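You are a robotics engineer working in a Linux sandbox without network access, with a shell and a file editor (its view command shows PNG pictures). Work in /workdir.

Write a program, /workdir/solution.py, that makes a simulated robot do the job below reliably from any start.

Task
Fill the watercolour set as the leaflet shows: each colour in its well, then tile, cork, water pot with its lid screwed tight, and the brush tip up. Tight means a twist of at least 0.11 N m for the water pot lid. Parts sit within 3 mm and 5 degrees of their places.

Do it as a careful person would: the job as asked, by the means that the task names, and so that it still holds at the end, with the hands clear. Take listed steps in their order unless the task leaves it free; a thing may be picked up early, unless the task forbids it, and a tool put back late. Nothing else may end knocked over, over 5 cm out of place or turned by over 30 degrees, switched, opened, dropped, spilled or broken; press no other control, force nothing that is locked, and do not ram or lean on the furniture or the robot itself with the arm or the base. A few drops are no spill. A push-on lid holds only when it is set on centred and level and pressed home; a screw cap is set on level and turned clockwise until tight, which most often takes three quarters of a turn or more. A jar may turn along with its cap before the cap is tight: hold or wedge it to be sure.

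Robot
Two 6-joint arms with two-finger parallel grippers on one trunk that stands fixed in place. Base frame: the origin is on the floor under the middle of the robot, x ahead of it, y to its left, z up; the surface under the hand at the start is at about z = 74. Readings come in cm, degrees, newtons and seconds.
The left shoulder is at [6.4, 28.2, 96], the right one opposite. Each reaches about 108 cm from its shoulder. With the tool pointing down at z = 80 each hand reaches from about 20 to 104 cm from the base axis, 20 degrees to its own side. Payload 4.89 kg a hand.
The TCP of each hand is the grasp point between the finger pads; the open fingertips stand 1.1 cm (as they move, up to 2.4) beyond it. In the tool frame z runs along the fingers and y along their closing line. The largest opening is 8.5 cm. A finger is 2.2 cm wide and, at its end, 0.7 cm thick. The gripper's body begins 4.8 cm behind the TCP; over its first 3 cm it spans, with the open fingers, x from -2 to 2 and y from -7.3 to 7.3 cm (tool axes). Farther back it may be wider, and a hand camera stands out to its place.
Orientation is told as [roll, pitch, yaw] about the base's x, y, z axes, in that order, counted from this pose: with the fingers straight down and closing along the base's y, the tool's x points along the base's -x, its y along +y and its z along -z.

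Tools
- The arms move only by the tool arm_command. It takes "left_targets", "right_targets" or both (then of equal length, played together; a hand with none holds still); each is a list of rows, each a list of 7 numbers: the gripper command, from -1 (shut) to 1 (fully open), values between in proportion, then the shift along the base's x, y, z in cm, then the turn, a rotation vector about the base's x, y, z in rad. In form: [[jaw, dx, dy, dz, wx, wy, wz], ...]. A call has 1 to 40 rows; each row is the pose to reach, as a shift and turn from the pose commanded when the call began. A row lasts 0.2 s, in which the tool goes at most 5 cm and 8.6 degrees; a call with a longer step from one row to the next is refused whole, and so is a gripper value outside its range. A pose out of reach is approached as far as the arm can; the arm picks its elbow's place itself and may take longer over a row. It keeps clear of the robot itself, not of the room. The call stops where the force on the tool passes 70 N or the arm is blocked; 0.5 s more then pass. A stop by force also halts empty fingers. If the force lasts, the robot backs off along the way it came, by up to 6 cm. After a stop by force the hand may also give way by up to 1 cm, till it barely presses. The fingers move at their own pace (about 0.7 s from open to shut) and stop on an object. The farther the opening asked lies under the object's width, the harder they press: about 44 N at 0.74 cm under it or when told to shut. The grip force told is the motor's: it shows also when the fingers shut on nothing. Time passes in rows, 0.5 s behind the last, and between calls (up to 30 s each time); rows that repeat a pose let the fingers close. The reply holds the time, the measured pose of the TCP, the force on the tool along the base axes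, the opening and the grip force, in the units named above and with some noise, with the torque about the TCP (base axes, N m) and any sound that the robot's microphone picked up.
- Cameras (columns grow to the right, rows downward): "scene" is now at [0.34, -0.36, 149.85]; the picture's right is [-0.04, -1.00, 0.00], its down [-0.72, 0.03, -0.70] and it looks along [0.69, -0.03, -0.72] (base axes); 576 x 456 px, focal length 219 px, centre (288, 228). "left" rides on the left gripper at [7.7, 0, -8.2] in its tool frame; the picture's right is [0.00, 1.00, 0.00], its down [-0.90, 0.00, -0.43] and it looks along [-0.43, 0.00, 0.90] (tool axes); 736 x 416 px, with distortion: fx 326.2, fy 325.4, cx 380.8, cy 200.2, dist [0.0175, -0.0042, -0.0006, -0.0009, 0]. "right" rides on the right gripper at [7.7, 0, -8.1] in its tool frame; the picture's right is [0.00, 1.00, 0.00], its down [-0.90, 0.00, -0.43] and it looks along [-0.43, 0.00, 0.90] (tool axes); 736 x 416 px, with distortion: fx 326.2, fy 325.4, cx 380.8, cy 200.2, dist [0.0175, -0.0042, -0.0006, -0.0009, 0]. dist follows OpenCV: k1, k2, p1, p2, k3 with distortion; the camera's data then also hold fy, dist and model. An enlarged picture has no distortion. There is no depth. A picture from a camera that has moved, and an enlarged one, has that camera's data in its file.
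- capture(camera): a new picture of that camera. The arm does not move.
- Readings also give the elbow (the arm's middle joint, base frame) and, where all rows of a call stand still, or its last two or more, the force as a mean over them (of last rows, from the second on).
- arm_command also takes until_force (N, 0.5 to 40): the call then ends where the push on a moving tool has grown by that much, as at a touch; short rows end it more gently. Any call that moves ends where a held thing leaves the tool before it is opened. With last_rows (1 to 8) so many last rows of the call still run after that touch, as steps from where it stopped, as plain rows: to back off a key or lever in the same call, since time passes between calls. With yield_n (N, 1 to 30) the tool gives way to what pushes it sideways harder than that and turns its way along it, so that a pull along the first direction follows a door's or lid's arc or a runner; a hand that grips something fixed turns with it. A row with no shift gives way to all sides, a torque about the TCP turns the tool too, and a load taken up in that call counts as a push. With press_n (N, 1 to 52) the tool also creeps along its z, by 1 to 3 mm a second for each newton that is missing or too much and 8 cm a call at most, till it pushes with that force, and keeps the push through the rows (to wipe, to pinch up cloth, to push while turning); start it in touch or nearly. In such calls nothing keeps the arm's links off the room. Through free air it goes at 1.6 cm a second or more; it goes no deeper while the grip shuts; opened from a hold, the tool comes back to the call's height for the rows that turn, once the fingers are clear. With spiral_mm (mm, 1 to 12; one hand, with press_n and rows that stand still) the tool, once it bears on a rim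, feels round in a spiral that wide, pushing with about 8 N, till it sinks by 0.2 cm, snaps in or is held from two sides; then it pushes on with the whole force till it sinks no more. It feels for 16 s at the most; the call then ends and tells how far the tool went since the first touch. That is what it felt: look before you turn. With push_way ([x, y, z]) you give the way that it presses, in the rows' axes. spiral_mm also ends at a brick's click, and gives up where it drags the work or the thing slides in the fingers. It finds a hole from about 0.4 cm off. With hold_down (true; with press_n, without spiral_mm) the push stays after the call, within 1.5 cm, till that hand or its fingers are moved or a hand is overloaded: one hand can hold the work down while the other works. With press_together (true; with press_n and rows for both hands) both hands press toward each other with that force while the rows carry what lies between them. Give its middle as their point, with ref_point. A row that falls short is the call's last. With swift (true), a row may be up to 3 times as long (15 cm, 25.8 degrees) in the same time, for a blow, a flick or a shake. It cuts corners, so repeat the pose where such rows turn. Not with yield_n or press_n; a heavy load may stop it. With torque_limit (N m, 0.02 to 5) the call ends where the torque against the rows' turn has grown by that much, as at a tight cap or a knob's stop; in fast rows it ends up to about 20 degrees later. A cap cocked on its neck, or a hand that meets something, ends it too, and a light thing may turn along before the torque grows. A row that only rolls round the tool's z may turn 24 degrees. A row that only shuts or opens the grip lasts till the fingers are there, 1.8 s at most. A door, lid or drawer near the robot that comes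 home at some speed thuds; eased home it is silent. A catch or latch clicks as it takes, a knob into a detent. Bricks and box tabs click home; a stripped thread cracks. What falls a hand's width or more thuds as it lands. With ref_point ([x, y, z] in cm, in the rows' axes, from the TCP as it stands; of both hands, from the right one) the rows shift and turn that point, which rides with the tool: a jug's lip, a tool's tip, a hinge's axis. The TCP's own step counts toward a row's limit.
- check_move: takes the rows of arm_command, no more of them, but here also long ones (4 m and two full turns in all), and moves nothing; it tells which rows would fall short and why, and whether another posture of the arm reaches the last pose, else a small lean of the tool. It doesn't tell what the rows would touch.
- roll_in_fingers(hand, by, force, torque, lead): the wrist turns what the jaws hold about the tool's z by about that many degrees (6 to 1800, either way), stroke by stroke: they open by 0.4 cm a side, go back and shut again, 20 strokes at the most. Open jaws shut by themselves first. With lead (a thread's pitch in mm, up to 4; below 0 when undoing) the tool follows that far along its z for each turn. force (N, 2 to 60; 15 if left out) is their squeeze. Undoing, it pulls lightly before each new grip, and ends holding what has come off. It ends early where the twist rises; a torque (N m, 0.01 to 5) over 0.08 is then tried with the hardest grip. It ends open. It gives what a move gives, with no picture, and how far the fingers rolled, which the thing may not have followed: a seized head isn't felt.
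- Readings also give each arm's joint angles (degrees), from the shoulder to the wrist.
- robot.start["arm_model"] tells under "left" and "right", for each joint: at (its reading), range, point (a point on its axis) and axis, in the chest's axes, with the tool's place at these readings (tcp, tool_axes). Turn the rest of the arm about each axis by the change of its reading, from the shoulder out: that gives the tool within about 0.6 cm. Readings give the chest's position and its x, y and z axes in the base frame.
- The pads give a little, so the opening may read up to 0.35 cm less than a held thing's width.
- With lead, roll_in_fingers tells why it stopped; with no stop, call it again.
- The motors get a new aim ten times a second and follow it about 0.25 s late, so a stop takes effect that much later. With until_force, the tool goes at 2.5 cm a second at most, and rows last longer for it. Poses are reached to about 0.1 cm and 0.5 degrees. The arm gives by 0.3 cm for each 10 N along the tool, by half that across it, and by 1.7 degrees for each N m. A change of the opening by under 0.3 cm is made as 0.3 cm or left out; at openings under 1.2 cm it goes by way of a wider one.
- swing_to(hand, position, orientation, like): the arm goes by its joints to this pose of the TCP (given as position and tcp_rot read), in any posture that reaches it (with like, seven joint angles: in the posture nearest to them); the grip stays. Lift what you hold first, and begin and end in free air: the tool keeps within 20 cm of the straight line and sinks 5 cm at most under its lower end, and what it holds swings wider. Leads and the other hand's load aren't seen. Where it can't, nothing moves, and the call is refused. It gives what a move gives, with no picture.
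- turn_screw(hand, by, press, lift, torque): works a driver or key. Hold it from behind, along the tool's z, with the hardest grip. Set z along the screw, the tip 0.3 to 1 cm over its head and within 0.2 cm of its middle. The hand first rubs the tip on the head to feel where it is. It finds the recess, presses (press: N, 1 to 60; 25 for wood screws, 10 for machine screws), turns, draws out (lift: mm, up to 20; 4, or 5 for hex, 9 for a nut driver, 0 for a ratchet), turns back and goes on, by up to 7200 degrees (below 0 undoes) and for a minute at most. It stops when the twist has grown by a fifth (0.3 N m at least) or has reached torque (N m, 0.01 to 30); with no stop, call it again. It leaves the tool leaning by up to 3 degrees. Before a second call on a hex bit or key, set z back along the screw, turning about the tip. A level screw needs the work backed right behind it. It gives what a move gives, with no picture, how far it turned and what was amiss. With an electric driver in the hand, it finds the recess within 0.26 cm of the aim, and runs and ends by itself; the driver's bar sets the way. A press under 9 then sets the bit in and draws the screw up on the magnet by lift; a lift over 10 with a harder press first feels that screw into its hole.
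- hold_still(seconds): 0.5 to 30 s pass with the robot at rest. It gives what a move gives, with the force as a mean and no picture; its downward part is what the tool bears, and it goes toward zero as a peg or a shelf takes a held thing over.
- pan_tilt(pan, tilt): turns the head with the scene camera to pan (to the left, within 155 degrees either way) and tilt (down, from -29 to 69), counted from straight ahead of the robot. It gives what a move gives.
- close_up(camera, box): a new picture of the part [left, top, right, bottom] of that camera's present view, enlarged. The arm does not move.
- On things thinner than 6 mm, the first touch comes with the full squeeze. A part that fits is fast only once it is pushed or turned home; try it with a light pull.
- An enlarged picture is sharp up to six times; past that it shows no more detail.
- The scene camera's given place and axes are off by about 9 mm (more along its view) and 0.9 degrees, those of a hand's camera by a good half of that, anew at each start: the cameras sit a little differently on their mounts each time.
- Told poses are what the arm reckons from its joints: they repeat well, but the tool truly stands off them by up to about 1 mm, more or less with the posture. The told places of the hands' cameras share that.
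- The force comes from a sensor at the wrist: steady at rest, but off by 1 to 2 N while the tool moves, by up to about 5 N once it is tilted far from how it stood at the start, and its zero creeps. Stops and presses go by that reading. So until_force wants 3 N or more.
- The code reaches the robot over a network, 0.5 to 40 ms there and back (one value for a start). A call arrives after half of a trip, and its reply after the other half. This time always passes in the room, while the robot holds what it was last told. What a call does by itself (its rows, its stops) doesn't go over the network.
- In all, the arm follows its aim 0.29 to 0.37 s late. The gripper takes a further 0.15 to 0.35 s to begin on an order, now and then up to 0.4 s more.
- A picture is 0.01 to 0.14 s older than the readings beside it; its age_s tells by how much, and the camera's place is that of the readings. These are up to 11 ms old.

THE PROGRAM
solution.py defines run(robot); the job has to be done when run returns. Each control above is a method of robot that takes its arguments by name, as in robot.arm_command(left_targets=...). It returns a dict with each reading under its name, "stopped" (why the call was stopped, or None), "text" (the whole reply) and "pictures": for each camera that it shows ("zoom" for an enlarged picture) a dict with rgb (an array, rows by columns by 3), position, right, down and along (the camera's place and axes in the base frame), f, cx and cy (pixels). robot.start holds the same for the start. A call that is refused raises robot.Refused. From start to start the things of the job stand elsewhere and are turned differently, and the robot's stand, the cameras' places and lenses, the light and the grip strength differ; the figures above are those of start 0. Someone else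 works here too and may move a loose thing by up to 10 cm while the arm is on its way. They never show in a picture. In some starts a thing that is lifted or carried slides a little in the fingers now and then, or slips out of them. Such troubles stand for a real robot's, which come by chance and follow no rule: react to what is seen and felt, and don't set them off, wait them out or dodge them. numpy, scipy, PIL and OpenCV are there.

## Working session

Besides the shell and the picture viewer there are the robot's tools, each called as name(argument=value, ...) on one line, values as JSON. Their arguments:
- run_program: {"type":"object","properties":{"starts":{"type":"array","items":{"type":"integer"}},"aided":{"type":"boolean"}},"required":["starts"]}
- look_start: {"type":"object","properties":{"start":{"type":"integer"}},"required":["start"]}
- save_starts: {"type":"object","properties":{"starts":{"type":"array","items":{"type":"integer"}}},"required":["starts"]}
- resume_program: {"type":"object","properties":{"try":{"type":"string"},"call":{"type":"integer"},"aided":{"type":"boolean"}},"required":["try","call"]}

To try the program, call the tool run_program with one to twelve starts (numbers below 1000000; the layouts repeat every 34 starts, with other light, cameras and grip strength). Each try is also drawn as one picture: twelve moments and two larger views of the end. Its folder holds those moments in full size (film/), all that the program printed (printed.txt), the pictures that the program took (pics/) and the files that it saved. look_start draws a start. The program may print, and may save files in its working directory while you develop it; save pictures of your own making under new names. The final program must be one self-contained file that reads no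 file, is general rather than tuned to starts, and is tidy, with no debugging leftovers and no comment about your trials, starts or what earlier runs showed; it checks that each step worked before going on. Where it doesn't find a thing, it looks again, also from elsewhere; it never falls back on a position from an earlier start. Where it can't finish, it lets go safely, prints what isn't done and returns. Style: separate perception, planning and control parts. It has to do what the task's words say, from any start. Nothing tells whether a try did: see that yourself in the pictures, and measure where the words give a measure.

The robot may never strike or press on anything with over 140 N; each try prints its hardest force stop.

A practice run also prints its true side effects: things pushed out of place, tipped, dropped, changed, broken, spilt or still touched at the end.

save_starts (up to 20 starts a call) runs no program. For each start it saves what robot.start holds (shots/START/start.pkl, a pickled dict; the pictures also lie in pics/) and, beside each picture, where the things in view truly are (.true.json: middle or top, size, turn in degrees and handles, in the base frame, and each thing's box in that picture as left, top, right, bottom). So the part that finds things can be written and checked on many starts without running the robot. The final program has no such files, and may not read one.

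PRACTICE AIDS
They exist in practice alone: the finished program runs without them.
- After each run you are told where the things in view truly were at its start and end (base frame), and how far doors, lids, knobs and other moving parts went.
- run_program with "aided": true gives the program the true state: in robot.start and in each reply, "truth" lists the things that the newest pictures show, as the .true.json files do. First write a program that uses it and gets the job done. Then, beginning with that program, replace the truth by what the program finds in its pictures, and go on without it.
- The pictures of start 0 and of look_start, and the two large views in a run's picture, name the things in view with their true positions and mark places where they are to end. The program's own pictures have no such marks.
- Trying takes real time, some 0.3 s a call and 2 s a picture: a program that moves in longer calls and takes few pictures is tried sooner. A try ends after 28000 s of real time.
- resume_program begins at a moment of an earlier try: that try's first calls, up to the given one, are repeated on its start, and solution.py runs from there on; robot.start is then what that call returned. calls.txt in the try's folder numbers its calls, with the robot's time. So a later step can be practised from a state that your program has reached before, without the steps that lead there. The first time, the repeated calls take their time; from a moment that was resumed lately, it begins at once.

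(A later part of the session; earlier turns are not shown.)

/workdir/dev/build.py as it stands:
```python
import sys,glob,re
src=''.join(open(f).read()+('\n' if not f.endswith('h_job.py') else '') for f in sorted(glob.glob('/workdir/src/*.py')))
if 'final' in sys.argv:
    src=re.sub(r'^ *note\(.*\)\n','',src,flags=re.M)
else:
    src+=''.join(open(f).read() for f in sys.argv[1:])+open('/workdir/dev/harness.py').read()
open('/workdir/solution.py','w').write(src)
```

run_program(starts=[2000,2009,2016])

```text
start 2000: the program ran to its end; ended at 1621 s after 776 calls; force stops 0; side effects: none; picture: runs/026_start2000/film.png
truly, at the start (base frame, cm): pan holder middle [79.6, -12.0, 76.0], turned -90.0 degrees; yellow paint pan middle [61.9, -44.4, 74.8], turned -51.0 degrees; orange paint pan middle [86.6, 24.1, 75.7], turned -17.0 degrees; red paint pan middle [96.9, -44.7, 75.7], turned -124.0 degrees; pink paint pan middle [66.4, -6.7, 75.2], turned 174.0 degrees; purple paint pan middle [62.8, -28.8, 74.8], turned 147.0 degrees; blue paint pan middle [73.6, 29.3, 75.4], turned 156.0 degrees; teal paint pan middle [80.6, 8.0, 75.7], turned -94.0 degrees; green paint pan middle [61.4, -34.9, 74.8], turned -62.0 degrees; brown paint pan middle [81.5, 15.3, 75.7], turned 7.0 degrees; beige paint pan middle [71.8, -54.5, 74.8], turned -7.0 degrees; grey paint pan middle [94.6, -21.2, 75.7], turned -87.0 degrees; black paint pan middle [69.7, 20.8, 75.7], turned -51.0 degrees; mixing tile middle [97.0, 23.3, 75.7], turned 21.0 degrees; cork dabbing block middle [89.8, 10.7, 76.0], turned -62.0 degrees; square water pot middle [84.6, -54.9, 76.0], turned 175.0 degrees
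truly, at the end (base frame, cm): pan holder middle [79.8, -11.9, 76.0], turned -90.0 degrees; yellow paint pan middle [86.3, -1.0, 77.2], turned -90.0 degrees; orange paint pan middle [86.3, -5.4, 77.2], turned 90.0 degrees; red paint pan middle [86.2, -9.7, 77.2], turned -90.0 degrees; pink paint pan middle [86.2, -14.1, 77.2], turned -90.0 degrees; purple paint pan middle [86.1, -18.5, 77.2], turned 90.0 degrees; blue paint pan middle [86.1, -22.9, 77.2], turned 89.0 degrees; teal paint pan middle [80.8, -0.8, 77.2], turned -90.0 degrees; green paint pan middle [80.7, -5.2, 77.2], turned -90.0 degrees; brown paint pan middle [80.7, -9.6, 77.2], turned 90.0 degrees; beige paint pan middle [80.7, -14.0, 77.2], turned 89.0 degrees; grey paint pan middle [80.6, -18.5, 77.2], turned -90.0 degrees; black paint pan middle [80.5, -22.8, 77.2], turned -91.0 degrees; mixing tile middle [74.3, -3.6, 77.2], turned -90.0 degrees; cork dabbing block middle [74.2, -12.0, 77.5], turned -90.0 degrees; square water pot middle [74.2, -18.4, 78.4], turned 179.0 degrees
orange: the part isn't where it was measured; looking again
pink: the hand didn't arrive (stopped in row 4 (right hand): the held thing left the tool; the commanded pose is now the measured one); looking again
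tile: there is no free path; looking again
brush: dropped on purpose; looking again
brush: a finger touched something on the way down; looking again
brush: the part isn't where it was measured; looking again
brush: a finger touched something on the way down; looking again
brush: a finger touched something on the way down; looking again
brush: a finger touched something on the way down; looking again
brush: a finger touched something on the way down; looking again
brush: a finger touched something on the way down; looking again
brush: a finger touched something on the way down; looking again
brush: a finger touched something on the way down; looking again
brush: the fingers didn't close on the part; looking again
brush: dropped on purpose; looking again
brush: the part isn't where it was seen; looking again
brush: dropped on purpose; looking again
brush: the part isn't where it was seen; looking again
brush: no grip on the part is free; looking again
The set is filled.
real 1451 cpu 348

start 2009: the program ran to its end; ended at 2585 s after 1127 calls; force stops 0; side effects: none; picture: runs/026_start2009/film.png
truly, at the start (base frame, cm): pan holder middle [74.6, -17.0, 76.0], turned -90.0 degrees; yellow paint pan middle [52.6, -51.0, 74.8], turned -52.0 degrees; orange paint pan middle [76.1, 21.4, 75.7], turned 90.0 degrees; red paint pan middle [86.2, -58.3, 75.2], turned 96.0 degrees; pink paint pan middle [54.5, -7.5, 74.8], turned -169.0 degrees; purple paint pan middle [64.9, -52.7, 75.7], turned -36.0 degrees; blue paint pan middle [57.8, 12.1, 74.8], turned 43.0 degrees; teal paint pan middle [81.3, 5.8, 75.7], turned -105.0 degrees; green paint pan middle [61.2, -39.7, 75.2], turned 178.0 degrees; brown paint pan middle [86.7, 22.1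, 75.7], turned -142.0 degrees; beige paint pan middle [77.5, -59.6, 74.8], turned 88.0 degrees; grey paint pan middle [84.0, -35.2, 75.7], turned 143.0 degrees; black paint pan middle [68.2, 14.6, 75.7], turned 86.0 degrees; mixing tile middle [94.8, 13.8, 75.5], turned 105.0 degrees; cork dabbing block middle [88.5, 3.0, 76.0], turned 142.0 degrees; square water pot middle [76.9, -50.7, 76.9], turned -79.0 degrees
truly, at the end (base frame, cm): pan holder middle [75.4, -17.0, 76.0], turned -89.0 degrees; yellow paint pan middle [81.6, -6.0, 77.2], turned -89.0 degrees; orange paint pan middle [81.7, -10.3, 77.2], turned 91.0 degrees; red paint pan middle [81.8, -14.8, 77.2], turned -89.0 degrees; pink paint pan middle [81.9, -19.2, 77.2], turned 91.0 degrees; purple paint pan middle [81.9, -23.6, 77.2], turned -89.0 degrees; blue paint pan middle [81.9, -28.0, 77.2], turned 91.0 degrees; teal paint pan middle [76.1, -6.0, 77.2], turned -89.0 degrees; green paint pan middle [76.2, -10.4, 77.2], turned -89.0 degrees; brown paint pan middle [76.2, -14.8, 77.2], turned -89.0 degrees; beige paint pan middle [76.3, -19.2, 77.2], turned 91.0 degrees; grey paint pan middle [76.3, -23.6, 77.2], turned 91.0 degrees; black paint pan middle [76.3, -28.0, 77.2], turned 91.0 degrees; mixing tile middle [69.6, -8.9, 77.2], turned 91.0 degrees; cork dabbing block middle [68.7, -17.3, 77.9], turned 91.0 degrees; square water pot middle [69.9, -23.7, 78.4], turned -90.0 degrees
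tile: dropped on purpose; looking again
lid: the hand didn't arrive (stopped in row 20 (right hand): the held thing left the tool; the commanded pose is now the measured one); looking again
brush: the hand didn't arrive (stopped in row 7 (right hand): the held thing left the tool; the commanded pose is now the measured one); looking again
brush: dropped on purpose; looking again
brush: dropped on purpose; looking again
brush: a finger touched something on the way down; looking again
brush: a finger touched something on the way down; looking again
brush: a finger touched something on the way down; looking again
brush: a finger touched something on the way down; looking again
brush: a finger touched something on the way down; looking again
brush: the fingers didn't close on the part; looking again
brush: the fingers didn't close on the part; looking again
brush: the fingers didn't close on the part; looking again
brush: the fingers didn't close on the part; looking again
brush: a finger touched something on the way down; looking again
brush: the fingers didn't close on the part; looking again
brush: the fingers didn't close on the part; looking again
brush: the fingers didn't close on the part; looking again
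brush: the fingers didn't close on the part; looking again
brush: the fingers didn't close on the part; looking again
brush: the fingers didn't close on the part; looking again
brush: the fingers didn't close on the part; looking again
brush: a finger touched something on the way down; looking again
brush: a finger touched something on the way down; looking again
brush: the fingers didn't close on the part; looking again
brush: the fingers didn't close on the part; looking again
brush: the fingers didn't close on the part; looking again
Giving up: brush doesn't get into its place
Not done: brush
real 2506 cpu 984

start 2016: the program ran to its end; ended at 1465 s after 673 calls; force stops 0; side effects: none; picture: runs/026_start2016/film.png
truly, at the start (base frame, cm): pan holder middle [79.6, -17.0, 76.0], turned -90.0 degrees; yellow paint pan middle [68.8, -46.7, 75.7], turned 141.0 degrees; orange paint pan middle [84.5, 24.7, 75.3], turned 34.0 degrees; red paint pan middle [81.6, -53.1, 75.7], turned 95.0 degrees; pink paint pan middle [57.6, -12.2, 74.8], turned -111.0 degrees; purple paint pan middle [69.7, -40.1, 75.7], turned -44.0 degrees; blue paint pan middle [66.3, 21.9, 75.3], turned -76.0 degrees; teal paint pan middle [84.1, 1.9, 75.7], turned 135.0 degrees; green paint pan middle [52.0, -33.9, 74.8], turned -29.0 degrees; brown paint pan middle [100.0, 7.6, 75.2], turned 3.0 degrees; beige paint pan middle [99.3, -44.8, 75.5], turned -90.0 degrees; grey paint pan middle [80.6, -37.0, 75.7], turned -91.0 degrees; black paint pan middle [69.9, 9.5, 75.7], turned -36.0 degrees; mixing tile middle [90.9, 18.6, 75.7], turned 84.0 degrees; cork dabbing block middle [90.3, 4.7, 76.0], turned 173.0 degrees; square water pot middle [98.5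, -51.2, 76.9], turned -93.0 degrees
truly, at the end (base frame, cm): pan holder middle [78.8, -17.3, 76.0], turned -92.0 degrees; yellow paint pan middle [85.8, -6.6, 77.2], turned 88.0 degrees; orange paint pan middle [85.6, -10.9, 77.2], turned -92.0 degrees; red paint pan middle [85.4, -15.4, 77.2], turned 88.0 degrees; pink paint pan middle [85.2, -19.7, 77.2], turned -93.0 degrees; purple paint pan middle [85.0, -24.1, 77.2], turned -92.0 degrees; blue paint pan middle [84.7, -28.6, 77.2], turned -93.0 degrees; teal paint pan middle [80.1, -6.3, 77.2], turned 87.0 degrees; green paint pan middle [80.0, -10.7, 77.2], turned -92.0 degrees; brown paint pan middle [79.7, -15.1, 77.2], turned -92.0 degrees; beige paint pan middle [79.6, -19.5, 77.2], turned -92.0 degrees; grey paint pan middle [79.4, -23.9, 77.2], turned -92.0 degrees; black paint pan middle [79.2, -28.3, 77.2], turned -92.0 degrees; mixing tile middle [73.6, -8.9, 77.2], turned 87.0 degrees; cork dabbing block middle [73.3, -17.2, 77.5], turned 87.0 degrees; square water pot middle [72.9, -23.6, 78.4], turned -92.0 degrees
tile: there is no free path; looking again
brush: dropped on purpose; looking again
brush: dropped on purpose; looking again
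brush: dropped on purpose; looking again
brush: a finger touched something on the way down; looking again
brush: the fingers didn't close on the part; looking again
brush: no grip on the part is free; looking again
brush: no grip on the part is free; looking again
brush: no grip on the part is free; looking again
brush: no grip on the part is free; looking again
brush: no grip on the part is free; looking again
brush: no grip on the part is free; looking again
brush: no grip on the part is free; looking again
brush: no grip on the part is free; looking again
brush: no grip on the part is free; looking again
brush: no grip on the part is free; looking again
brush: no grip on the part is free; looking again
The set is filled.
real 1381 cpu 403
```

```bash
cd /workdir; for s in 2000; do awk '/DROP brush/{p=1} p' runs/026_start$s/notes.txt | grep -vE "  text|dropped \[|colours|refind" | cut -c1-210 | head -120; done
```

```text
422: PRINT DROP brush 10.25 1.33 2.02
424: PRINT brush: dropped on purpose; looking again
434: seen []
436: seen []
438: seen [[brush brush(90.33,-10.51,76.05 h4 t90) 0.88 0.00]]
442: inspect brush(90.33,-10.51,76.05 h4 t90) [0.97 0.91] brush(90.40,-10.27,75.55 h4 t92)
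442: transfer brush right 35.25 4.41 1.27 <92.3,-14.3,78.4 h126 z[0.15, 0.21, -0.97]> [1.00 0.00 0.00] [0.52 0.00 0.00]
444: last look [0.96 0.72 0.71] 0.76 [-0.2 0.4 -0.1mm -0.0 -0.0 -0.0d]
445: PRINT brush: a finger touched something on the way down; looking again
454: seen []
458: inspect brush(90.38,-10.23,75.54 h-168 t92) [0.89 0.34] brush(90.51,-10.22,75.75 h6 t93)
458: transfer brush right 33.65 5.11 1.27 <92.5,-14.3,78.6 h-53 z[0.14, 0.23, -0.96]> [1.00 0.00 0.00] [0.52 0.00 0.00]
460: last look [0.92 0.36 0.37] 0.43 [0.6 0.4 -0.3mm 0.0 0.0 -0.0d]
460: PRINT brush: the part isn't where it was measured; looking again
469: seen []
473: inspect brush(90.51,-10.22,75.75 h6 t93) [0.84 0.88] brush(90.63,-10.25,75.57 h5 t92)
473: transfer brush right 38.40 5.11 1.27 <92.6,-14.3,78.4 h126 z[0.15, 0.21, -0.97]> [1.00 0.00 0.00] [0.52 0.00 0.00]
475: last look [0.76 0.78 0.80] 0.82 [0.4 0.1 -0.1mm -0.0 0.0 -0.4d]
476: PRINT brush: a finger touched something on the way down; looking again
485: seen []
489: inspect brush(90.62,-10.24,75.56 h-169 t92) [0.81 0.74] brush(90.70,-10.21,75.50 h-173 t91)
489: transfer brush right 37.32 5.11 1.27 <92.6,-14.2,78.5 h-55 z[0.15, 0.19, -0.97]> [1.00 0.00 0.00] [0.52 0.00 0.00]
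491: last look [0.73 0.58 0.64] 0.73 [0.4 0.8 -0.3mm -0.6 -0.0 -0.4d]
492: PRINT brush: a finger touched something on the way down; looking again
501: seen []
505: inspect brush(90.69,-10.13,75.53 h-176 t90) [0.86 0.90] brush(90.64,-10.25,75.54 h-166 t92)
505: transfer brush left 40.73 4.01 1.27 <91.9,-12.2,77.9 h124 z[0.31, -0.42, -0.85]> [1.00 0.00 0.00] [0.52 0.00 0.00]
508: last look [0.97] 0.97 [-0.9 0.4 2.0mm -0.9 -0.1 -0.3d]
509: PRINT brush: a finger touched something on the way down; looking again
518: seen []
522: inspect brush(90.52,-10.21,75.84 h-85 t91) [0.84 0.88] brush(90.63,-10.26,75.58 h4 t92)
522: transfer brush right 39.78 4.01 1.27 <91.9,-12.2,78.0 h-56 z[0.31, -0.42, -0.85]> [1.00 0.00 0.00] [0.52 0.00 0.00]
524: last look [0.84 0.82 0.62] 0.91 [1.1 0.9 -1.0mm -0.4 -0.0 -0.6d]
525: PRINT brush: a finger touched something on the way down; looking again
534: seen []
538: inspect brush(90.67,-10.18,75.53 h-86 t91) [0.85 0.88] brush(90.63,-10.26,75.52 h5 t92)
538: transfer brush right 42.36 5.11 1.27 <92.6,-14.3,78.4 h126 z[0.15, 0.21, -0.97]> [1.00 0.00 0.00] [0.52 0.00 0.00]
540: last look [0.89 0.59 0.82] 0.83 [0.6 0.2 0.1mm 0.0 0.0 -0.5d]
541: PRINT brush: a finger touched something on the way down; looking again
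550: seen []
554: inspect brush(90.63,-10.25,75.53 h-169 t92) [0.69 0.74] brush(90.68,-10.10,75.45 h4 t91)
554: transfer brush right 41.40 5.11 1.27 <92.6,-14.1,78.4 h-55 z[0.15, 0.2, -0.97]> [1.00 0.00 0.00] [0.52 0.00 0.00]
556: last look [0.71 0.64 0.85] 0.81 [0.7 0.2 -0.0mm -0.3 -0.0 -0.6d]
557: PRINT brush: a finger touched something on the way down; looking again
566: seen []
570: inspect brush(90.69,-10.09,75.48 h-173 t91) [0.86 0.89] brush(90.63,-10.25,75.56 h5 t92)
570: transfer brush left 44.72 4.01 1.27 <91.9,-12.2,78.0 h124 z[0.31, -0.42, -0.85]> [1.00 0.00 0.00] [0.52 0.00 0.00]
573: last look [0.96] 0.95 [-0.8 0.7 1.9mm -0.9 -0.1 -0.3d]
574: PRINT brush: a finger touched something on the way down; looking again
583: seen []
587: inspect brush(90.53,-10.19,75.84 h-85 t91) [0.83 0.88] brush(90.62,-10.25,75.58 h-163 t92)
587: transfer brush right 46.48 5.11 1.27 <92.6,-14.3,78.5 h126 z[0.15, 0.21, -0.97]> [1.00 0.00 0.00] [0.52 0.00 0.00]
589: last look [0.87 0.86 0.83] 0.84 [0.1 0.3 -0.0mm 0.1 0.0 -0.2d]
591: gripped 0.32 1.27 0.10 [0.1 -0.2 0.3mm -0.0 0.2 -0.1d]
592: PRINT brush: the fingers didn't close on the part; looking again
601: gone brush(90.61,-10.23,75.57 h-168 t92)
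601: seen []
603: seen []
605: seen [[brush brush(91.32,-9.33,75.43 h14 t92) 0.92 0.00]]
609: inspect brush(91.32,-9.33,75.43 h14 t92) [0.81 0.84] brush(91.19,-9.40,75.59 h13 t91)
609: transfer brush right 28.65 2.37 1.27 <91.8,-12.2,77.5 h103 z[-0.0, 0.01, -1.0]> [1.00 0.00 0.00] [0.00 0.00 0.00]
611: last look [0.75 0.74 0.90] 0.91 [0.3 -0.3 -0.3mm -0.0 -0.0 -0.1d]
613: gripped 1.04 1.27 18.70 [0.2 0.4 -0.0mm 0.0 0.0 -0.2d]
614: stop <61.3,-16.1,74.6 h-45 z[-0.71, 0.71, 0.0]>
617: in hand [0.76] [0.5 1.0 0.1mm -0.0 -0.0 0.7d]
624: inspect brush(57.13,-11.92,74.66 h-50 t90) [0.78 0.87] brush(57.04,-11.79,74.61 h45 t90)
624: transfer brush right 13.54 3.07 1.27 <57.6,-12.4,76.8 h135 z[0.39, -0.39, -0.83]> None [0.00 0.00 0.00]
626: last look [0.76 0.87 0.69] 0.80 [0.2 -0.1 -0.1mm 0.1 0.1 0.2d]
628: gripped 1.28 1.27 22.10 [0.3 -0.1 -0.4mm -0.2 -0.2 0.2d]
630: PRINT DROP brush 3.60 -0.23 1.64
632: PRINT brush: dropped on purpose; looking again
642: seen [[brush brush(82.01,-11.61,78.90 h2 t91) 0.80 0.00]]
646: inspect brush(82.01,-11.61,78.90 h2 t91) [0.34 0.68] brush(83.40,-11.74,78.07 h-1 t100)
646: PRINT brush: the part isn't where it was seen; looking again
655: seen [[brush brush(82.11,-11.64,78.83 h3 t92) 0.82 0.00]]
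659: inspect brush(82.11,-11.64,78.83 h3 t92) [0.47 0.78] brush(83.18,-11.63,78.35 h1 t95)
663: inspect brush(83.18,-11.63,78.35 h1 t95) [0.75 0.61] brush(83.30,-11.77,77.74 h1 t92)
663: transfer brush right 24.52 3.07 1.27 <83.3,-11.6,80.2 h-89 z[0.01, -0.51, -0.86]> [1.00 0.00 0.00] [0.00 0.00 0.00]
665: last look [0.69 0.56 0.67] 0.70 [-0.1 -0.1 0.3mm 0.1 0.0 0.0d]
667: gripped 1.28 1.27 24.30 [0.6 0.3 -0.5mm -0.2 -0.2 0.0d]
668: stop <63.0,-15.9,74.6 h-0 z[-1.0, 0.0, 0.0]>
670: in hand [0.85] [0.7 0.4 0.0mm -0.0 -0.0 -0.1d]
677: inspect brush(57.13,-15.88,74.67 h161 t90) [0.77 0.83] brush(57.10,-15.98,74.65 h-99 t91)
677: transfer brush right 12.48 3.07 1.27 <57.9,-16.0,76.9 h-180 z[0.57, 0.0, -0.82]> None [0.00 0.00 0.00]
679: last look [0.61 0.66 0.38] 0.83 [0.8 -1.0 -0.1mm 0.0 0.1 -0.1d]
681: gripped 1.28 1.27 24.60 [0.1 -0.6 -0.1mm -0.2 0.3 0.2d]
683: PRINT DROP brush -2.15 2.94 3.08
685: PRINT brush: dropped on purpose; looking again
695: seen [[brush brush(76.41,-8.56,79.13 h-1 t88) 0.70 0.00]]
699: inspect brush(76.41,-8.56,79.13 h-1 t88) [0.64 0.74] brush(77.81,-8.64,77.78 h-0 t91)
699: drag brush(77.81,-8.64,77.78 h-0 t91) right <78.5,-6.8,80.9 h180 z[0.0, 0.0, -1.0]> [0.4 116.0 0.0mm 0.0 0.0 0.0d]
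702: touch stopped in row 15 (right hand): the force on the tool changed by as much as was asked; the commanded pose now lies on the row's line, as far along as the tool got [0.7 -0.7 -1.2mm 0.2 0.2 -0.0d] [-0.
703: dragged [0.2 0.2 -28.9mm 0.1 0.1 -0.0d] [-0.40 -1.30 -0.20]
708: inspect brush(77.84,2.96,77.78 h-0 t91) [0.14 0.10] brush(77.53,3.08,78.25 h4 t96)
708: PRINT brush: the part isn't where it was seen; looking again
717: seen []
719: seen []
721: seen []
723: seen [[brush brush(77.79,-5.60,78.46 h-0 t92) 0.80 0.00]]
727: inspect brush(77.79,-5.60,78.46 h-0 t92) [0.67 0.76] brush(77.87,-5.96,77.41 h-0 t88)
727: PRINT brush: no grip on the part is free; looking again
736: seen []
740: inspect brush(77.87,-5.96,77.41 h-0 t88) [0.98 0.91] brush(77.86,-6.04,77.76 h1 t91)
740: transfer brush right 29.12 3.97 1.27 <78.5,-8.4,80.2 h105 z[-0.14, 0.55, -0.83]> [1.00 0.00 0.00] [0.26 0.00 0.00]
742: last look [0.75 0.87 0.71] 0.77 [-0.0 0.3 0.2mm -0.3 0.0 -0.3d]
744: gripped 0.95 1.27 20.40 [-1.2 -0.2 0.6mm 0.2 0.1 -0.0d]
745: stop <63.0,-11.9,74.6 h-0 z[-1.0, 0.0, 0.0]>
748: in hand [0.20] [0.5 -0.3 0.0mm 0.1 0.0 -0.1d]
756: inspect brush(57.16,-11.85,75.11 h-168 t90) [0.82 0.73] brush(57.18,-12.93,74.70 h161 t91)
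756: transfer brush right 12.40 3.07 1.27 <57.9,-13.0,76.9 h176 z[0.58, -0.04, -0.82]> None [0.00 0.00 0.00]
758: last look [0.58 0.72 0.75] 0.79 [0.1 -0.6 -0.4mm 0.0 0.1 -0.1d]
760: gripped 1.28 1.27 22.40 [0.2 -0.3 -0.3mm 0.1 -0.1 0.2d]
763: in hand [0.70] [0.0 0.1 0.2mm 0.0 0.4 0.1d]
763: holder [0.70] [1.8 -0.3 0.2mm 0.2 0.0 -0.5d]
764: down [0.90 0.20 0.40] [0.4 -1.1 16.0mm -0.1 0.4 0.3d]
765: spiral {} [0.10 -0.50 8.70] [0.4 -1.0 -0.7mm 0.2 0.4 0.2d]
768: holder [0.71] [0.1 -0.1 0.1mm 0.1 -0.0 -0.1d]
768: seated brush 0.81 0.96 [-0.3 0.1 -0.1mm 0.0 -0.1 -0.0d] [-1.5 2.2 -2.7mm 0.3 0.0 0.0d]
776: seen []
776: PRINT The set is filled.
```

```bash
cd /workdir && for s in 2009; do awk '/DROP tile/{p=1} p' runs/026_start$s/notes.txt | grep -vE "  text|dropped \[|colours|refind|seen \[\]|last look|twist|stroke" | cut -c1-170 | head -105; done
```

```text
257: PRINT DROP tile 2.25 17.20 0.50
259: PRINT tile: dropped on purpose; looking again
272: seen [[tile tile(76.75,0.29,75.88 h-90 t0) 1.00 0.00]]
276: inspect tile(76.75,0.29,75.88 h-90 t0) [0.98 0.95] tile(76.88,0.27,75.77 h-90 t0)
276: drag tile(76.88,0.27,75.77 h-90 t0) left <76.2,0.3,79.0 h180 z[0.0, 0.0, -1.0]> [0.0 24.0 0.0mm 0.0 0.0 0.0d]
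279: touch stopped in row 13 (left hand): the force on the tool changed by as much as was asked; the commanded pose now lies on the row's line, as far along as the tool g
280: dragged [0.6 -0.7 -1.3mm -0.1 -0.2 -0.2d] [-0.10 -2.10 4.80]
285: inspect tile(76.88,2.67,75.77 h-90 t0) [0.98 0.98] tile(76.95,2.46,75.76 h90 t0)
285: transfer tile left 3.06 6.80 5.00 <76.9,2.5,77.5 h180 z[0.0, 0.0, -1.0]> None [0.00 0.00 0.00]
289: gripped 5.00 5.00 25.30 [0.1 0.0 0.1mm 0.1 -0.1 -0.2d]
292: in hand [0.98] [-0.3 -0.1 -0.1mm -0.0 -0.1 0.1d]
292: holder [0.91] [-0.9 0.3 0.0mm 0.1 -0.1 -0.0d]
293: down [0.20 -0.10 0.30] [0.4 -0.1 2.1mm 0.0 0.1 0.2d]
296: holder [0.93] [-0.2 -0.1 -0.1mm 0.1 -0.1 -0.0d]
296: seated tile 0.98 0.98 [-0.3 -0.2 0.3mm -0.2 0.0 0.2d] [-0.3 -0.1 0.6mm -0.1 0.3 0.2d]
300: inspect cork(88.43,3.09,76.04 h-128 t1) [0.98 0.90] cork(88.46,3.04,76.04 h-128 t1)
300: transfer cork left 4.20 6.80 5.00 <88.4,3.1,78.0 h142 z[0.01, -0.01, -1.0]> None [0.00 0.00 0.00]
304: gripped 5.00 5.00 29.30 [0.1 0.1 0.4mm 0.0 -0.3 -0.1d]
307: in hand [0.96] [-0.4 -0.3 0.9mm -0.1 1.3 0.0d]
307: holder [0.94] [-0.0 0.3 0.1mm 0.2 -0.1 0.0d]
308: down [0.50 0.00 0.90] [0.4 -0.7 -0.5mm 0.2 0.2 0.2d]
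311: holder [0.93] [-0.1 -0.1 -0.1mm 0.1 -0.1 -0.0d]
311: seated cork 0.94 0.94 [-0.1 0.5 -0.1mm -0.0 0.0 0.1d] [-0.2 0.2 -0.4mm -0.4 0.4 -0.1d]
316: inspect pot(76.63,-50.44,76.74 h-79 t0) [0.99 0.88] pot(76.97,-50.70,76.41 h-169 t0)
316: transfer pot right 0.74 6.40 4.60 <77.0,-50.7,78.2 h-169 z[0.0, 0.0, -1.0]> None [0.00 0.00 0.00]
320: gripped 4.61 4.60 29.30 [0.4 -0.2 0.1mm 0.1 -0.0 -0.2d]
323: in hand [0.83] [-0.1 -0.1 0.0mm -0.1 0.2 0.0d]
323: holder [0.87] [1.2 -0.2 0.3mm 0.1 -0.1 0.0d]
324: down [0.00 -0.10 1.10] [0.0 0.3 -0.1mm 0.3 0.2 -0.1d]
327: holder [0.91] [-0.1 -0.1 -0.1mm 0.1 -0.1 -0.0d]
327: seated pot 0.89 0.88 [0.2 0.3 0.2mm -0.0 0.1 -0.1d] [-0.1 0.4 0.4mm 0.1 0.4 -0.1d]
331: inspect lid(89.43,-42.81,75.59 h-24 t0) [0.93 0.95] lid(89.47,-42.88,75.57 h118 t1)
331: transfer lid right 0.85 6.08 4.28 <89.5,-42.9,77.4 h178 z[-0.02, 0.0, -1.0]> None [0.00 0.00 0.00]
335: gripped 4.28 4.28 24.90 [-0.7 -0.1 0.0mm 0.1 -0.0 0.1d]
337: PRINT lid: the hand didn't arrive (stopped in row 20 (right hand): the held thing left the tool; the commanded pose is now the measured one); looking again
350: seen [[lid lid(67.93,-37.21,75.65 h-107 t0) 0.98 0.00]]
354: inspect lid(67.93,-37.21,75.65 h-107 t0) [1.00 0.98] lid(68.02,-37.26,75.60 h133 t1)
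354: transfer lid right 0.48 6.08 4.28 <68.1,-37.3,77.4 h178 z[-0.02, 0.0, -1.0]> None [0.00 0.00 0.00]
358: gripped 4.28 4.28 23.90 [-0.2 0.5 -0.4mm -0.0 -0.4 0.2d]
361: in hand [0.75] [0.0 -0.3 0.0mm -0.2 -0.0 0.0d]
361: holder [0.92] [-0.3 0.1 0.3mm 0.1 -0.1 0.1d]
361: pot [0.79] [0.4 -0.2 -0.0mm 0.0 -0.0 -0.1d]
362: down [0.20 0.10 0.50] [0.2 -0.5 9.9mm 0.2 -0.1 0.1d]
363: spiral {} [-4.20 0.60 8.00] [-0.7 0.6 4.4mm -0.0 0.0 0.2d]
389: holder [0.92] [1.1 -0.1 -0.6mm 0.1 -0.1 -0.0d]
389: seated lid 0.90 0.89 [-0.7 -0.2 -0.1mm 0.1 -0.1 0.0d] [-0.6 -0.0 -0.1mm 0.7 -0.6 0.0d]
393: inspect brush(90.90,-17.92,75.65 h3 t92) [0.86 0.85] brush(89.95,-17.80,76.47 h0 t91)
393: transfer brush right 10.07 3.07 1.27 <89.9,-16.4,77.8 h-89 z[-0.01, 0.57, -0.82]> None [0.00 0.00 0.00]
397: gripped 1.28 1.27 24.40 [0.1 -0.1 -0.2mm 0.2 -0.0 0.2d]
399: PRINT brush: the hand didn't arrive (stopped in row 7 (right hand): the held thing left the tool; the commanded pose is now the measured one); looking again
412: seen [[brush brush(86.68,-20.06,75.81 h1 t91) 0.83 0.00]]
416: inspect brush(86.68,-20.06,75.81 h1 t91) [0.84 0.79] brush(87.00,-20.27,75.56 h1 t90)
416: transfer brush right 20.86 2.37 1.27 <87.0,-21.6,77.5 h-89 z[-0.0, 0.0, -1.0]> [1.00 0.00 0.00] [0.00 0.00 0.00]
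420: gripped 1.28 1.27 21.90 [0.3 -0.2 0.3mm -0.2 -0.1 0.2d]
421: stop <82.1,-44.9,75.5 h0 z[-1.0, -0.0, 0.0]>
423: in hand [0.75] [-0.8 0.8 0.2mm 0.0 0.1 -0.8d]
430: inspect brush(76.25,-44.95,75.55 h-114 t90) [0.80 0.83] brush(76.27,-44.92,75.49 h-89 t90)
430: transfer brush right 12.22 3.07 1.27 <77.1,-44.9,77.7 h180 z[0.55, -0.0, -0.83]> None [0.00 0.00 0.00]
434: gripped 1.28 1.27 24.70 [0.2 0.1 -0.2mm -0.2 0.1 -0.2d]
436: PRINT DROP brush 3.60 -1.61 1.64
438: PRINT brush: dropped on purpose; looking again
451: seen [[brush brush(76.80,-18.25,79.28 h-5 t85) 0.74 0.00]]
455: inspect brush(76.80,-18.25,79.28 h-5 t85) [0.81 0.77] brush(78.49,-18.64,77.70 h0 t90)
455: transfer brush right 14.01 3.07 1.27 <78.5,-17.9,79.9 h-90 z[-0.0, 0.56, -0.83]> None [0.00 0.00 0.00]
459: gripped 1.28 1.27 21.70 [-0.1 -0.4 -0.5mm 0.2 -0.3 0.1d]
461: PRINT DROP brush -2.15 0.25 3.03
463: PRINT brush: dropped on purpose; looking again
476: seen [[brush brush(71.82,-16.41,78.96 h3 t90) 0.57 0.00]]
480: inspect brush(71.82,-16.41,78.96 h3 t90) [0.79 0.83] brush(72.79,-16.72,77.75 h0 t90)
484: inspect brush(72.79,-16.72,77.75 h0 t90) [0.79 0.82] brush(72.82,-16.73,77.81 h0 t91)
484: transfer brush right 38.58 4.41 1.27 <71.7,-20.9,80.6 h-137 z[-0.06, 0.61, -0.79]> [1.00 0.00 0.00] [-0.52 -0.00 -0.00]
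487: PRINT brush: a finger touched something on the way down; looking again
499: gone brush(72.79,-16.61,77.81 h-1 t90)
499: seen [[brush brush(71.39,-16.05,79.20 h-2 t87) 0.61 0.00]]
503: inspect brush(71.39,-16.05,79.20 h-2 t87) [0.77 0.87] brush(72.48,-16.35,77.78 h-0 t90)
507: inspect brush(72.48,-16.35,77.78 h-0 t90) [0.77 0.74] brush(72.46,-16.34,77.74 h0 t90)
507: transfer brush right 35.13 3.97 1.27 <71.9,-21.1,80.5 h67 z[-0.08, 0.52, -0.85]> [1.00 0.00 0.00] [-0.26 -0.00 -0.00]
510: PRINT brush: a finger touched something on the way down; looking again
526: inspect brush(72.47,-16.33,77.75 h1 t90) [0.90 0.77] brush(72.46,-16.35,77.71 h1 t90)
526: transfer brush right 37.08 3.97 1.27 <71.9,-21.1,80.5 h-113 z[-0.08, 0.52, -0.85]> [1.00 0.00 0.00] [-0.26 -0.00 -0.00]
529: PRINT brush: a finger touched something on the way down; looking again
545: inspect brush(72.45,-16.32,77.79 h-2 t90) [0.77 0.75] brush(72.45,-16.33,77.75 h-42 t90)
545: transfer brush right 39.25 3.97 1.27 <71.9,-21.1,80.4 h67 z[-0.08, 0.53, -0.84]> [1.00 0.00 0.00] [-0.26 -0.00 -0.00]
548: PRINT brush: a finger touched something on the way down; looking again
564: inspect brush(72.47,-16.36,77.77 h-1 t90) [0.89 0.79] brush(72.35,-16.29,77.84 h0 t92)
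564: transfer brush right 49.57 4.01 1.27 <71.3,-20.5,80.6 h-137 z[-0.06, 0.63, -0.78]> [1.00 0.00 0.00] [-0.52 -0.00 -0.00]
568: PRINT brush: a finger touched something on the way down; looking again
580: gone brush(72.40,-16.28,77.90 h-1 t91)
580: seen [[brush brush(71.42,-15.74,79.12 h-2 t88) 0.57 0.00]]
584: inspect brush(71.42,-15.74,79.12 h-2 t88) [0.87 0.68] brush(72.68,-16.03,77.87 h-0 t92)
588: inspect brush(72.68,-16.03,77.87 h-0 t92) [0.79 0.76] brush(72.68,-16.02,77.80 h-1 t91)
588: transfer brush right 36.74 5.11 1.27 <71.7,-20.3,81.2 h53 z[-0.29, 0.34, -0.89]> [1.00 0.00 0.00] [-0.52 -0.00 -0.00]
592: gripped 0.44 1.27 0.00 [0.0 0.1 -0.4mm 0.1 0.1 0.1d]
593: PRINT brush: the fingers didn't close on the part; looking again
609: inspect brush(72.69,-16.02,77.81 h-2 t91) [0.80 0.73] brush(72.74,-16.03,77.80 h-2 t91)
609: transfer brush left 37.03 5.11 1.27 <73.2,-18.0,80.5 h109 z[0.47, -0.47, -0.75]> [1.00 0.00 0.00] [0.52 0.00 0.00]
614: gripped 0.41 1.27 2.60 [-1.9 -1.3 0.5mm -0.2 0.1 -0.2d]
615: PRINT brush: the fingers didn't close on the part; looking again
627: gone brush(72.66,-16.06,77.75 h-177 t91)
627: seen [[brush brush(71.76,-15.06,79.50 h-2 t84) 0.55 0.00]]
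631: inspect brush(71.76,-15.06,79.50 h-2 t84) [0.67 0.41] brush(73.52,-15.43,78.37 h5 t86)
633: seen [[brush brush(73.52,-15.29,78.89 h4 t89) 0.75 0.00]]
637: inspect brush(73.52,-15.29,78.89 h4 t89) [0.51 0.75] brush(73.63,-15.36,78.06 h2 t96)
637: transfer brush right 45.87 5.11 1.27 <72.0,-20.0,80.6 h53 z[0.03, 0.57, -0.82]> [1.00 0.00 0.00] [-0.52 -0.00 -0.00]
642: gripped 0.44 1.27 0.10 [0.2 0.3 0.2mm -0.1 0.2 0.1d]
```

```bash
cd /workdir && for s in 2016; do awk '/DROP brush/{p=1} p' runs/026_start$s/notes.txt | grep -vE "  text|dropped \[|colours|refind|seen \[\]|last look|twist|stroke" | cut -c1-170 | head -90; done
```

```text
376: PRINT DROP brush 10.25 -2.54 1.96
378: PRINT brush: dropped on purpose; looking again
390: seen [[brush brush(90.77,-18.56,75.68 h0 t92) 0.68 0.00]]
395: inspect brush(90.77,-18.56,75.68 h0 t92) [0.82 0.78] brush(90.64,-18.65,75.45 h2 t90)
395: transfer brush right 32.95 5.11 1.27 <92.9,-22.3,77.4 h122 z[0.0, -0.01, -1.0]> [1.00 0.00 0.00] [0.52 0.00 0.00]
399: gripped 1.12 1.27 11.50 [0.5 -0.2 0.3mm 0.1 0.2 -0.3d]
400: stop <85.3,-40.9,75.5 h45 z[-0.71, -0.71, 0.0]>
402: in hand [0.37] [-2.8 0.9 5.1mm 0.0 -4.3 0.2d]
409: inspect brush(81.09,-45.11,75.40 h-57 t90) [0.74 0.78] brush(81.97,-45.08,75.52 h-49 t90)
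409: transfer brush right 13.14 3.07 1.27 <82.6,-44.6,77.7 h-139 z[0.42, 0.37, -0.83]> None [0.00 0.00 0.00]
413: gripped 1.27 1.27 16.20 [0.6 -0.0 0.5mm 0.0 -0.0 -0.1d]
415: PRINT DROP brush 3.60 -5.57 1.68
417: PRINT brush: dropped on purpose; looking again
427: seen [[brush brush(83.10,-22.69,78.81 h2 t92) 0.77 0.00]]
431: inspect brush(83.10,-22.69,78.81 h2 t92) [0.84 0.71] brush(83.31,-22.76,78.57 h0 t90)
431: transfer brush right 13.22 3.07 1.27 <83.3,-22.0,80.8 h-90 z[-0.0, 0.55, -0.83]> None [0.00 0.00 0.00]
435: gripped 1.27 1.27 18.40 [-0.4 0.0 0.5mm 0.2 -0.1 -0.0d]
437: PRINT DROP brush -2.15 0.27 3.01
439: PRINT brush: dropped on purpose; looking again
451: seen [[brush brush(76.69,-17.74,79.18 h-1 t87) 0.71 0.00]]
455: inspect brush(76.69,-17.74,79.18 h-1 t87) [0.81 0.69] brush(77.00,-17.07,77.83 h0 t91)
455: transfer brush left 33.20 4.41 1.27 <77.2,-18.6,80.5 h114 z[0.42, -0.31, -0.85]> [1.00 0.00 0.00] [0.52 0.00 0.00]
459: PRINT brush: a finger touched something on the way down; looking again
472: inspect brush(76.98,-17.05,77.85 h-178 t90) [0.80 0.80] brush(77.02,-17.09,77.68 h-178 t90)
472: transfer brush right 37.46 4.41 1.27 <76.1,-21.3,80.9 h-136 z[-0.06, 0.61, -0.79]> [1.00 0.00 0.00] [-0.52 -0.00 -0.00]
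476: gripped 0.45 1.27 0.10 [0.1 0.4 -0.3mm 0.2 0.2 0.3d]
477: PRINT brush: the fingers didn't close on the part; looking again
486: gone brush(77.00,-16.96,77.69 h-0 t90)
486: seen [[brush brush(75.68,-16.26,79.09 h-3 t89) 0.64 0.00]]
490: inspect brush(75.68,-16.26,79.09 h-3 t89) [0.82 0.89] brush(76.56,-16.51,77.75 h-8 t90)
494: inspect brush(76.56,-16.51,77.75 h-8 t90) [0.90 0.83] brush(76.54,-16.50,77.74 h-8 t90)
494: PRINT brush: no grip on the part is free; looking again
507: inspect brush(76.54,-16.50,77.74 h-8 t90) [0.92 0.87] brush(76.58,-16.52,77.67 h-8 t89)
507: PRINT brush: no grip on the part is free; looking again
520: inspect brush(76.58,-16.52,77.67 h-8 t89) [0.91 0.82] brush(76.56,-16.50,77.75 h-8 t90)
520: PRINT brush: no grip on the part is free; looking again
533: inspect brush(76.56,-16.50,77.75 h-8 t90) [0.91 0.84] brush(76.54,-16.51,77.73 h-8 t90)
533: PRINT brush: no grip on the part is free; looking again
546: inspect brush(76.54,-16.51,77.73 h-8 t90) [0.91 0.89] brush(76.58,-16.51,77.69 h-8 t89)
546: PRINT brush: no grip on the part is free; looking again
559: inspect brush(76.58,-16.51,77.69 h-8 t89) [0.92 0.87] brush(76.58,-16.50,77.71 h-8 t90)
559: PRINT brush: no grip on the part is free; looking again
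572: inspect brush(76.58,-16.50,77.71 h-8 t90) [0.91 0.88] brush(76.58,-16.50,77.70 h-8 t89)
572: PRINT brush: no grip on the part is free; looking again
585: inspect brush(76.58,-16.50,77.70 h-8 t89) [0.91 0.87] brush(76.60,-16.51,77.62 h-8 t89)
585: PRINT brush: no grip on the part is free; looking again
598: inspect brush(76.60,-16.51,77.62 h-8 t89) [0.91 0.85] brush(76.56,-16.50,77.79 h-8 t90)
598: PRINT brush: no grip on the part is free; looking again
611: inspect brush(76.56,-16.50,77.79 h-8 t90) [0.91 0.85] brush(76.53,-16.50,77.71 h-8 t90)
611: PRINT brush: no grip on the part is free; looking again
624: inspect brush(76.53,-16.50,77.71 h-8 t90) [0.91 0.87] brush(76.58,-16.51,77.69 h-8 t89)
624: PRINT brush: no grip on the part is free; looking again
637: inspect brush(76.58,-16.51,77.69 h-8 t89) [0.91 0.88] brush(76.52,-16.49,77.82 h-8 t91)
637: transfer brush right 39.02 2.87 1.27 <76.0,-21.3,80.5 h52 z[-0.22, 0.57, -0.79]> [1.00 0.00 0.00] [-0.26 -0.00 -0.00]
641: gripped 0.85 1.27 9.20 [0.5 -0.3 0.3mm 0.3 0.0 -0.3d]
642: stop <61.3,-21.2,74.6 h-45 z[-0.71, 0.71, 0.0]>
645: in hand [0.21] [0.8 -0.3 -0.0mm 0.1 0.1 -0.0d]
653: inspect brush(57.13,-17.08,74.30 h22 t90) [0.80 0.89] brush(58.06,-17.04,74.70 h56 t90)
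653: transfer brush right 13.49 3.07 1.27 <58.7,-17.5,76.9 h146 z[0.46, -0.31, -0.83]> None [0.00 0.00 0.00]
658: gripped 1.27 1.27 16.00 [0.3 -0.1 -0.1mm 0.1 0.0 -0.2d]
661: in hand [0.83] [-0.7 -0.1 -0.2mm -0.1 -0.2 -0.1d]
661: holder [0.78] [-0.3 0.4 -0.3mm -0.2 0.0 0.1d]
662: down [-0.50 -0.90 -1.20] [-0.0 -0.1 -0.2mm -0.0 -0.1 0.1d]
665: holder [0.71] [0.1 0.2 -0.1mm -0.1 0.0 -0.1d]
665: seated brush 0.83 0.90 [-0.1 0.7 -0.1mm -0.0 -0.0 -0.0d] [-0.3 1.1 -2.2mm -0.7 -0.4 -0.0d]
673: PRINT The set is filled.
```

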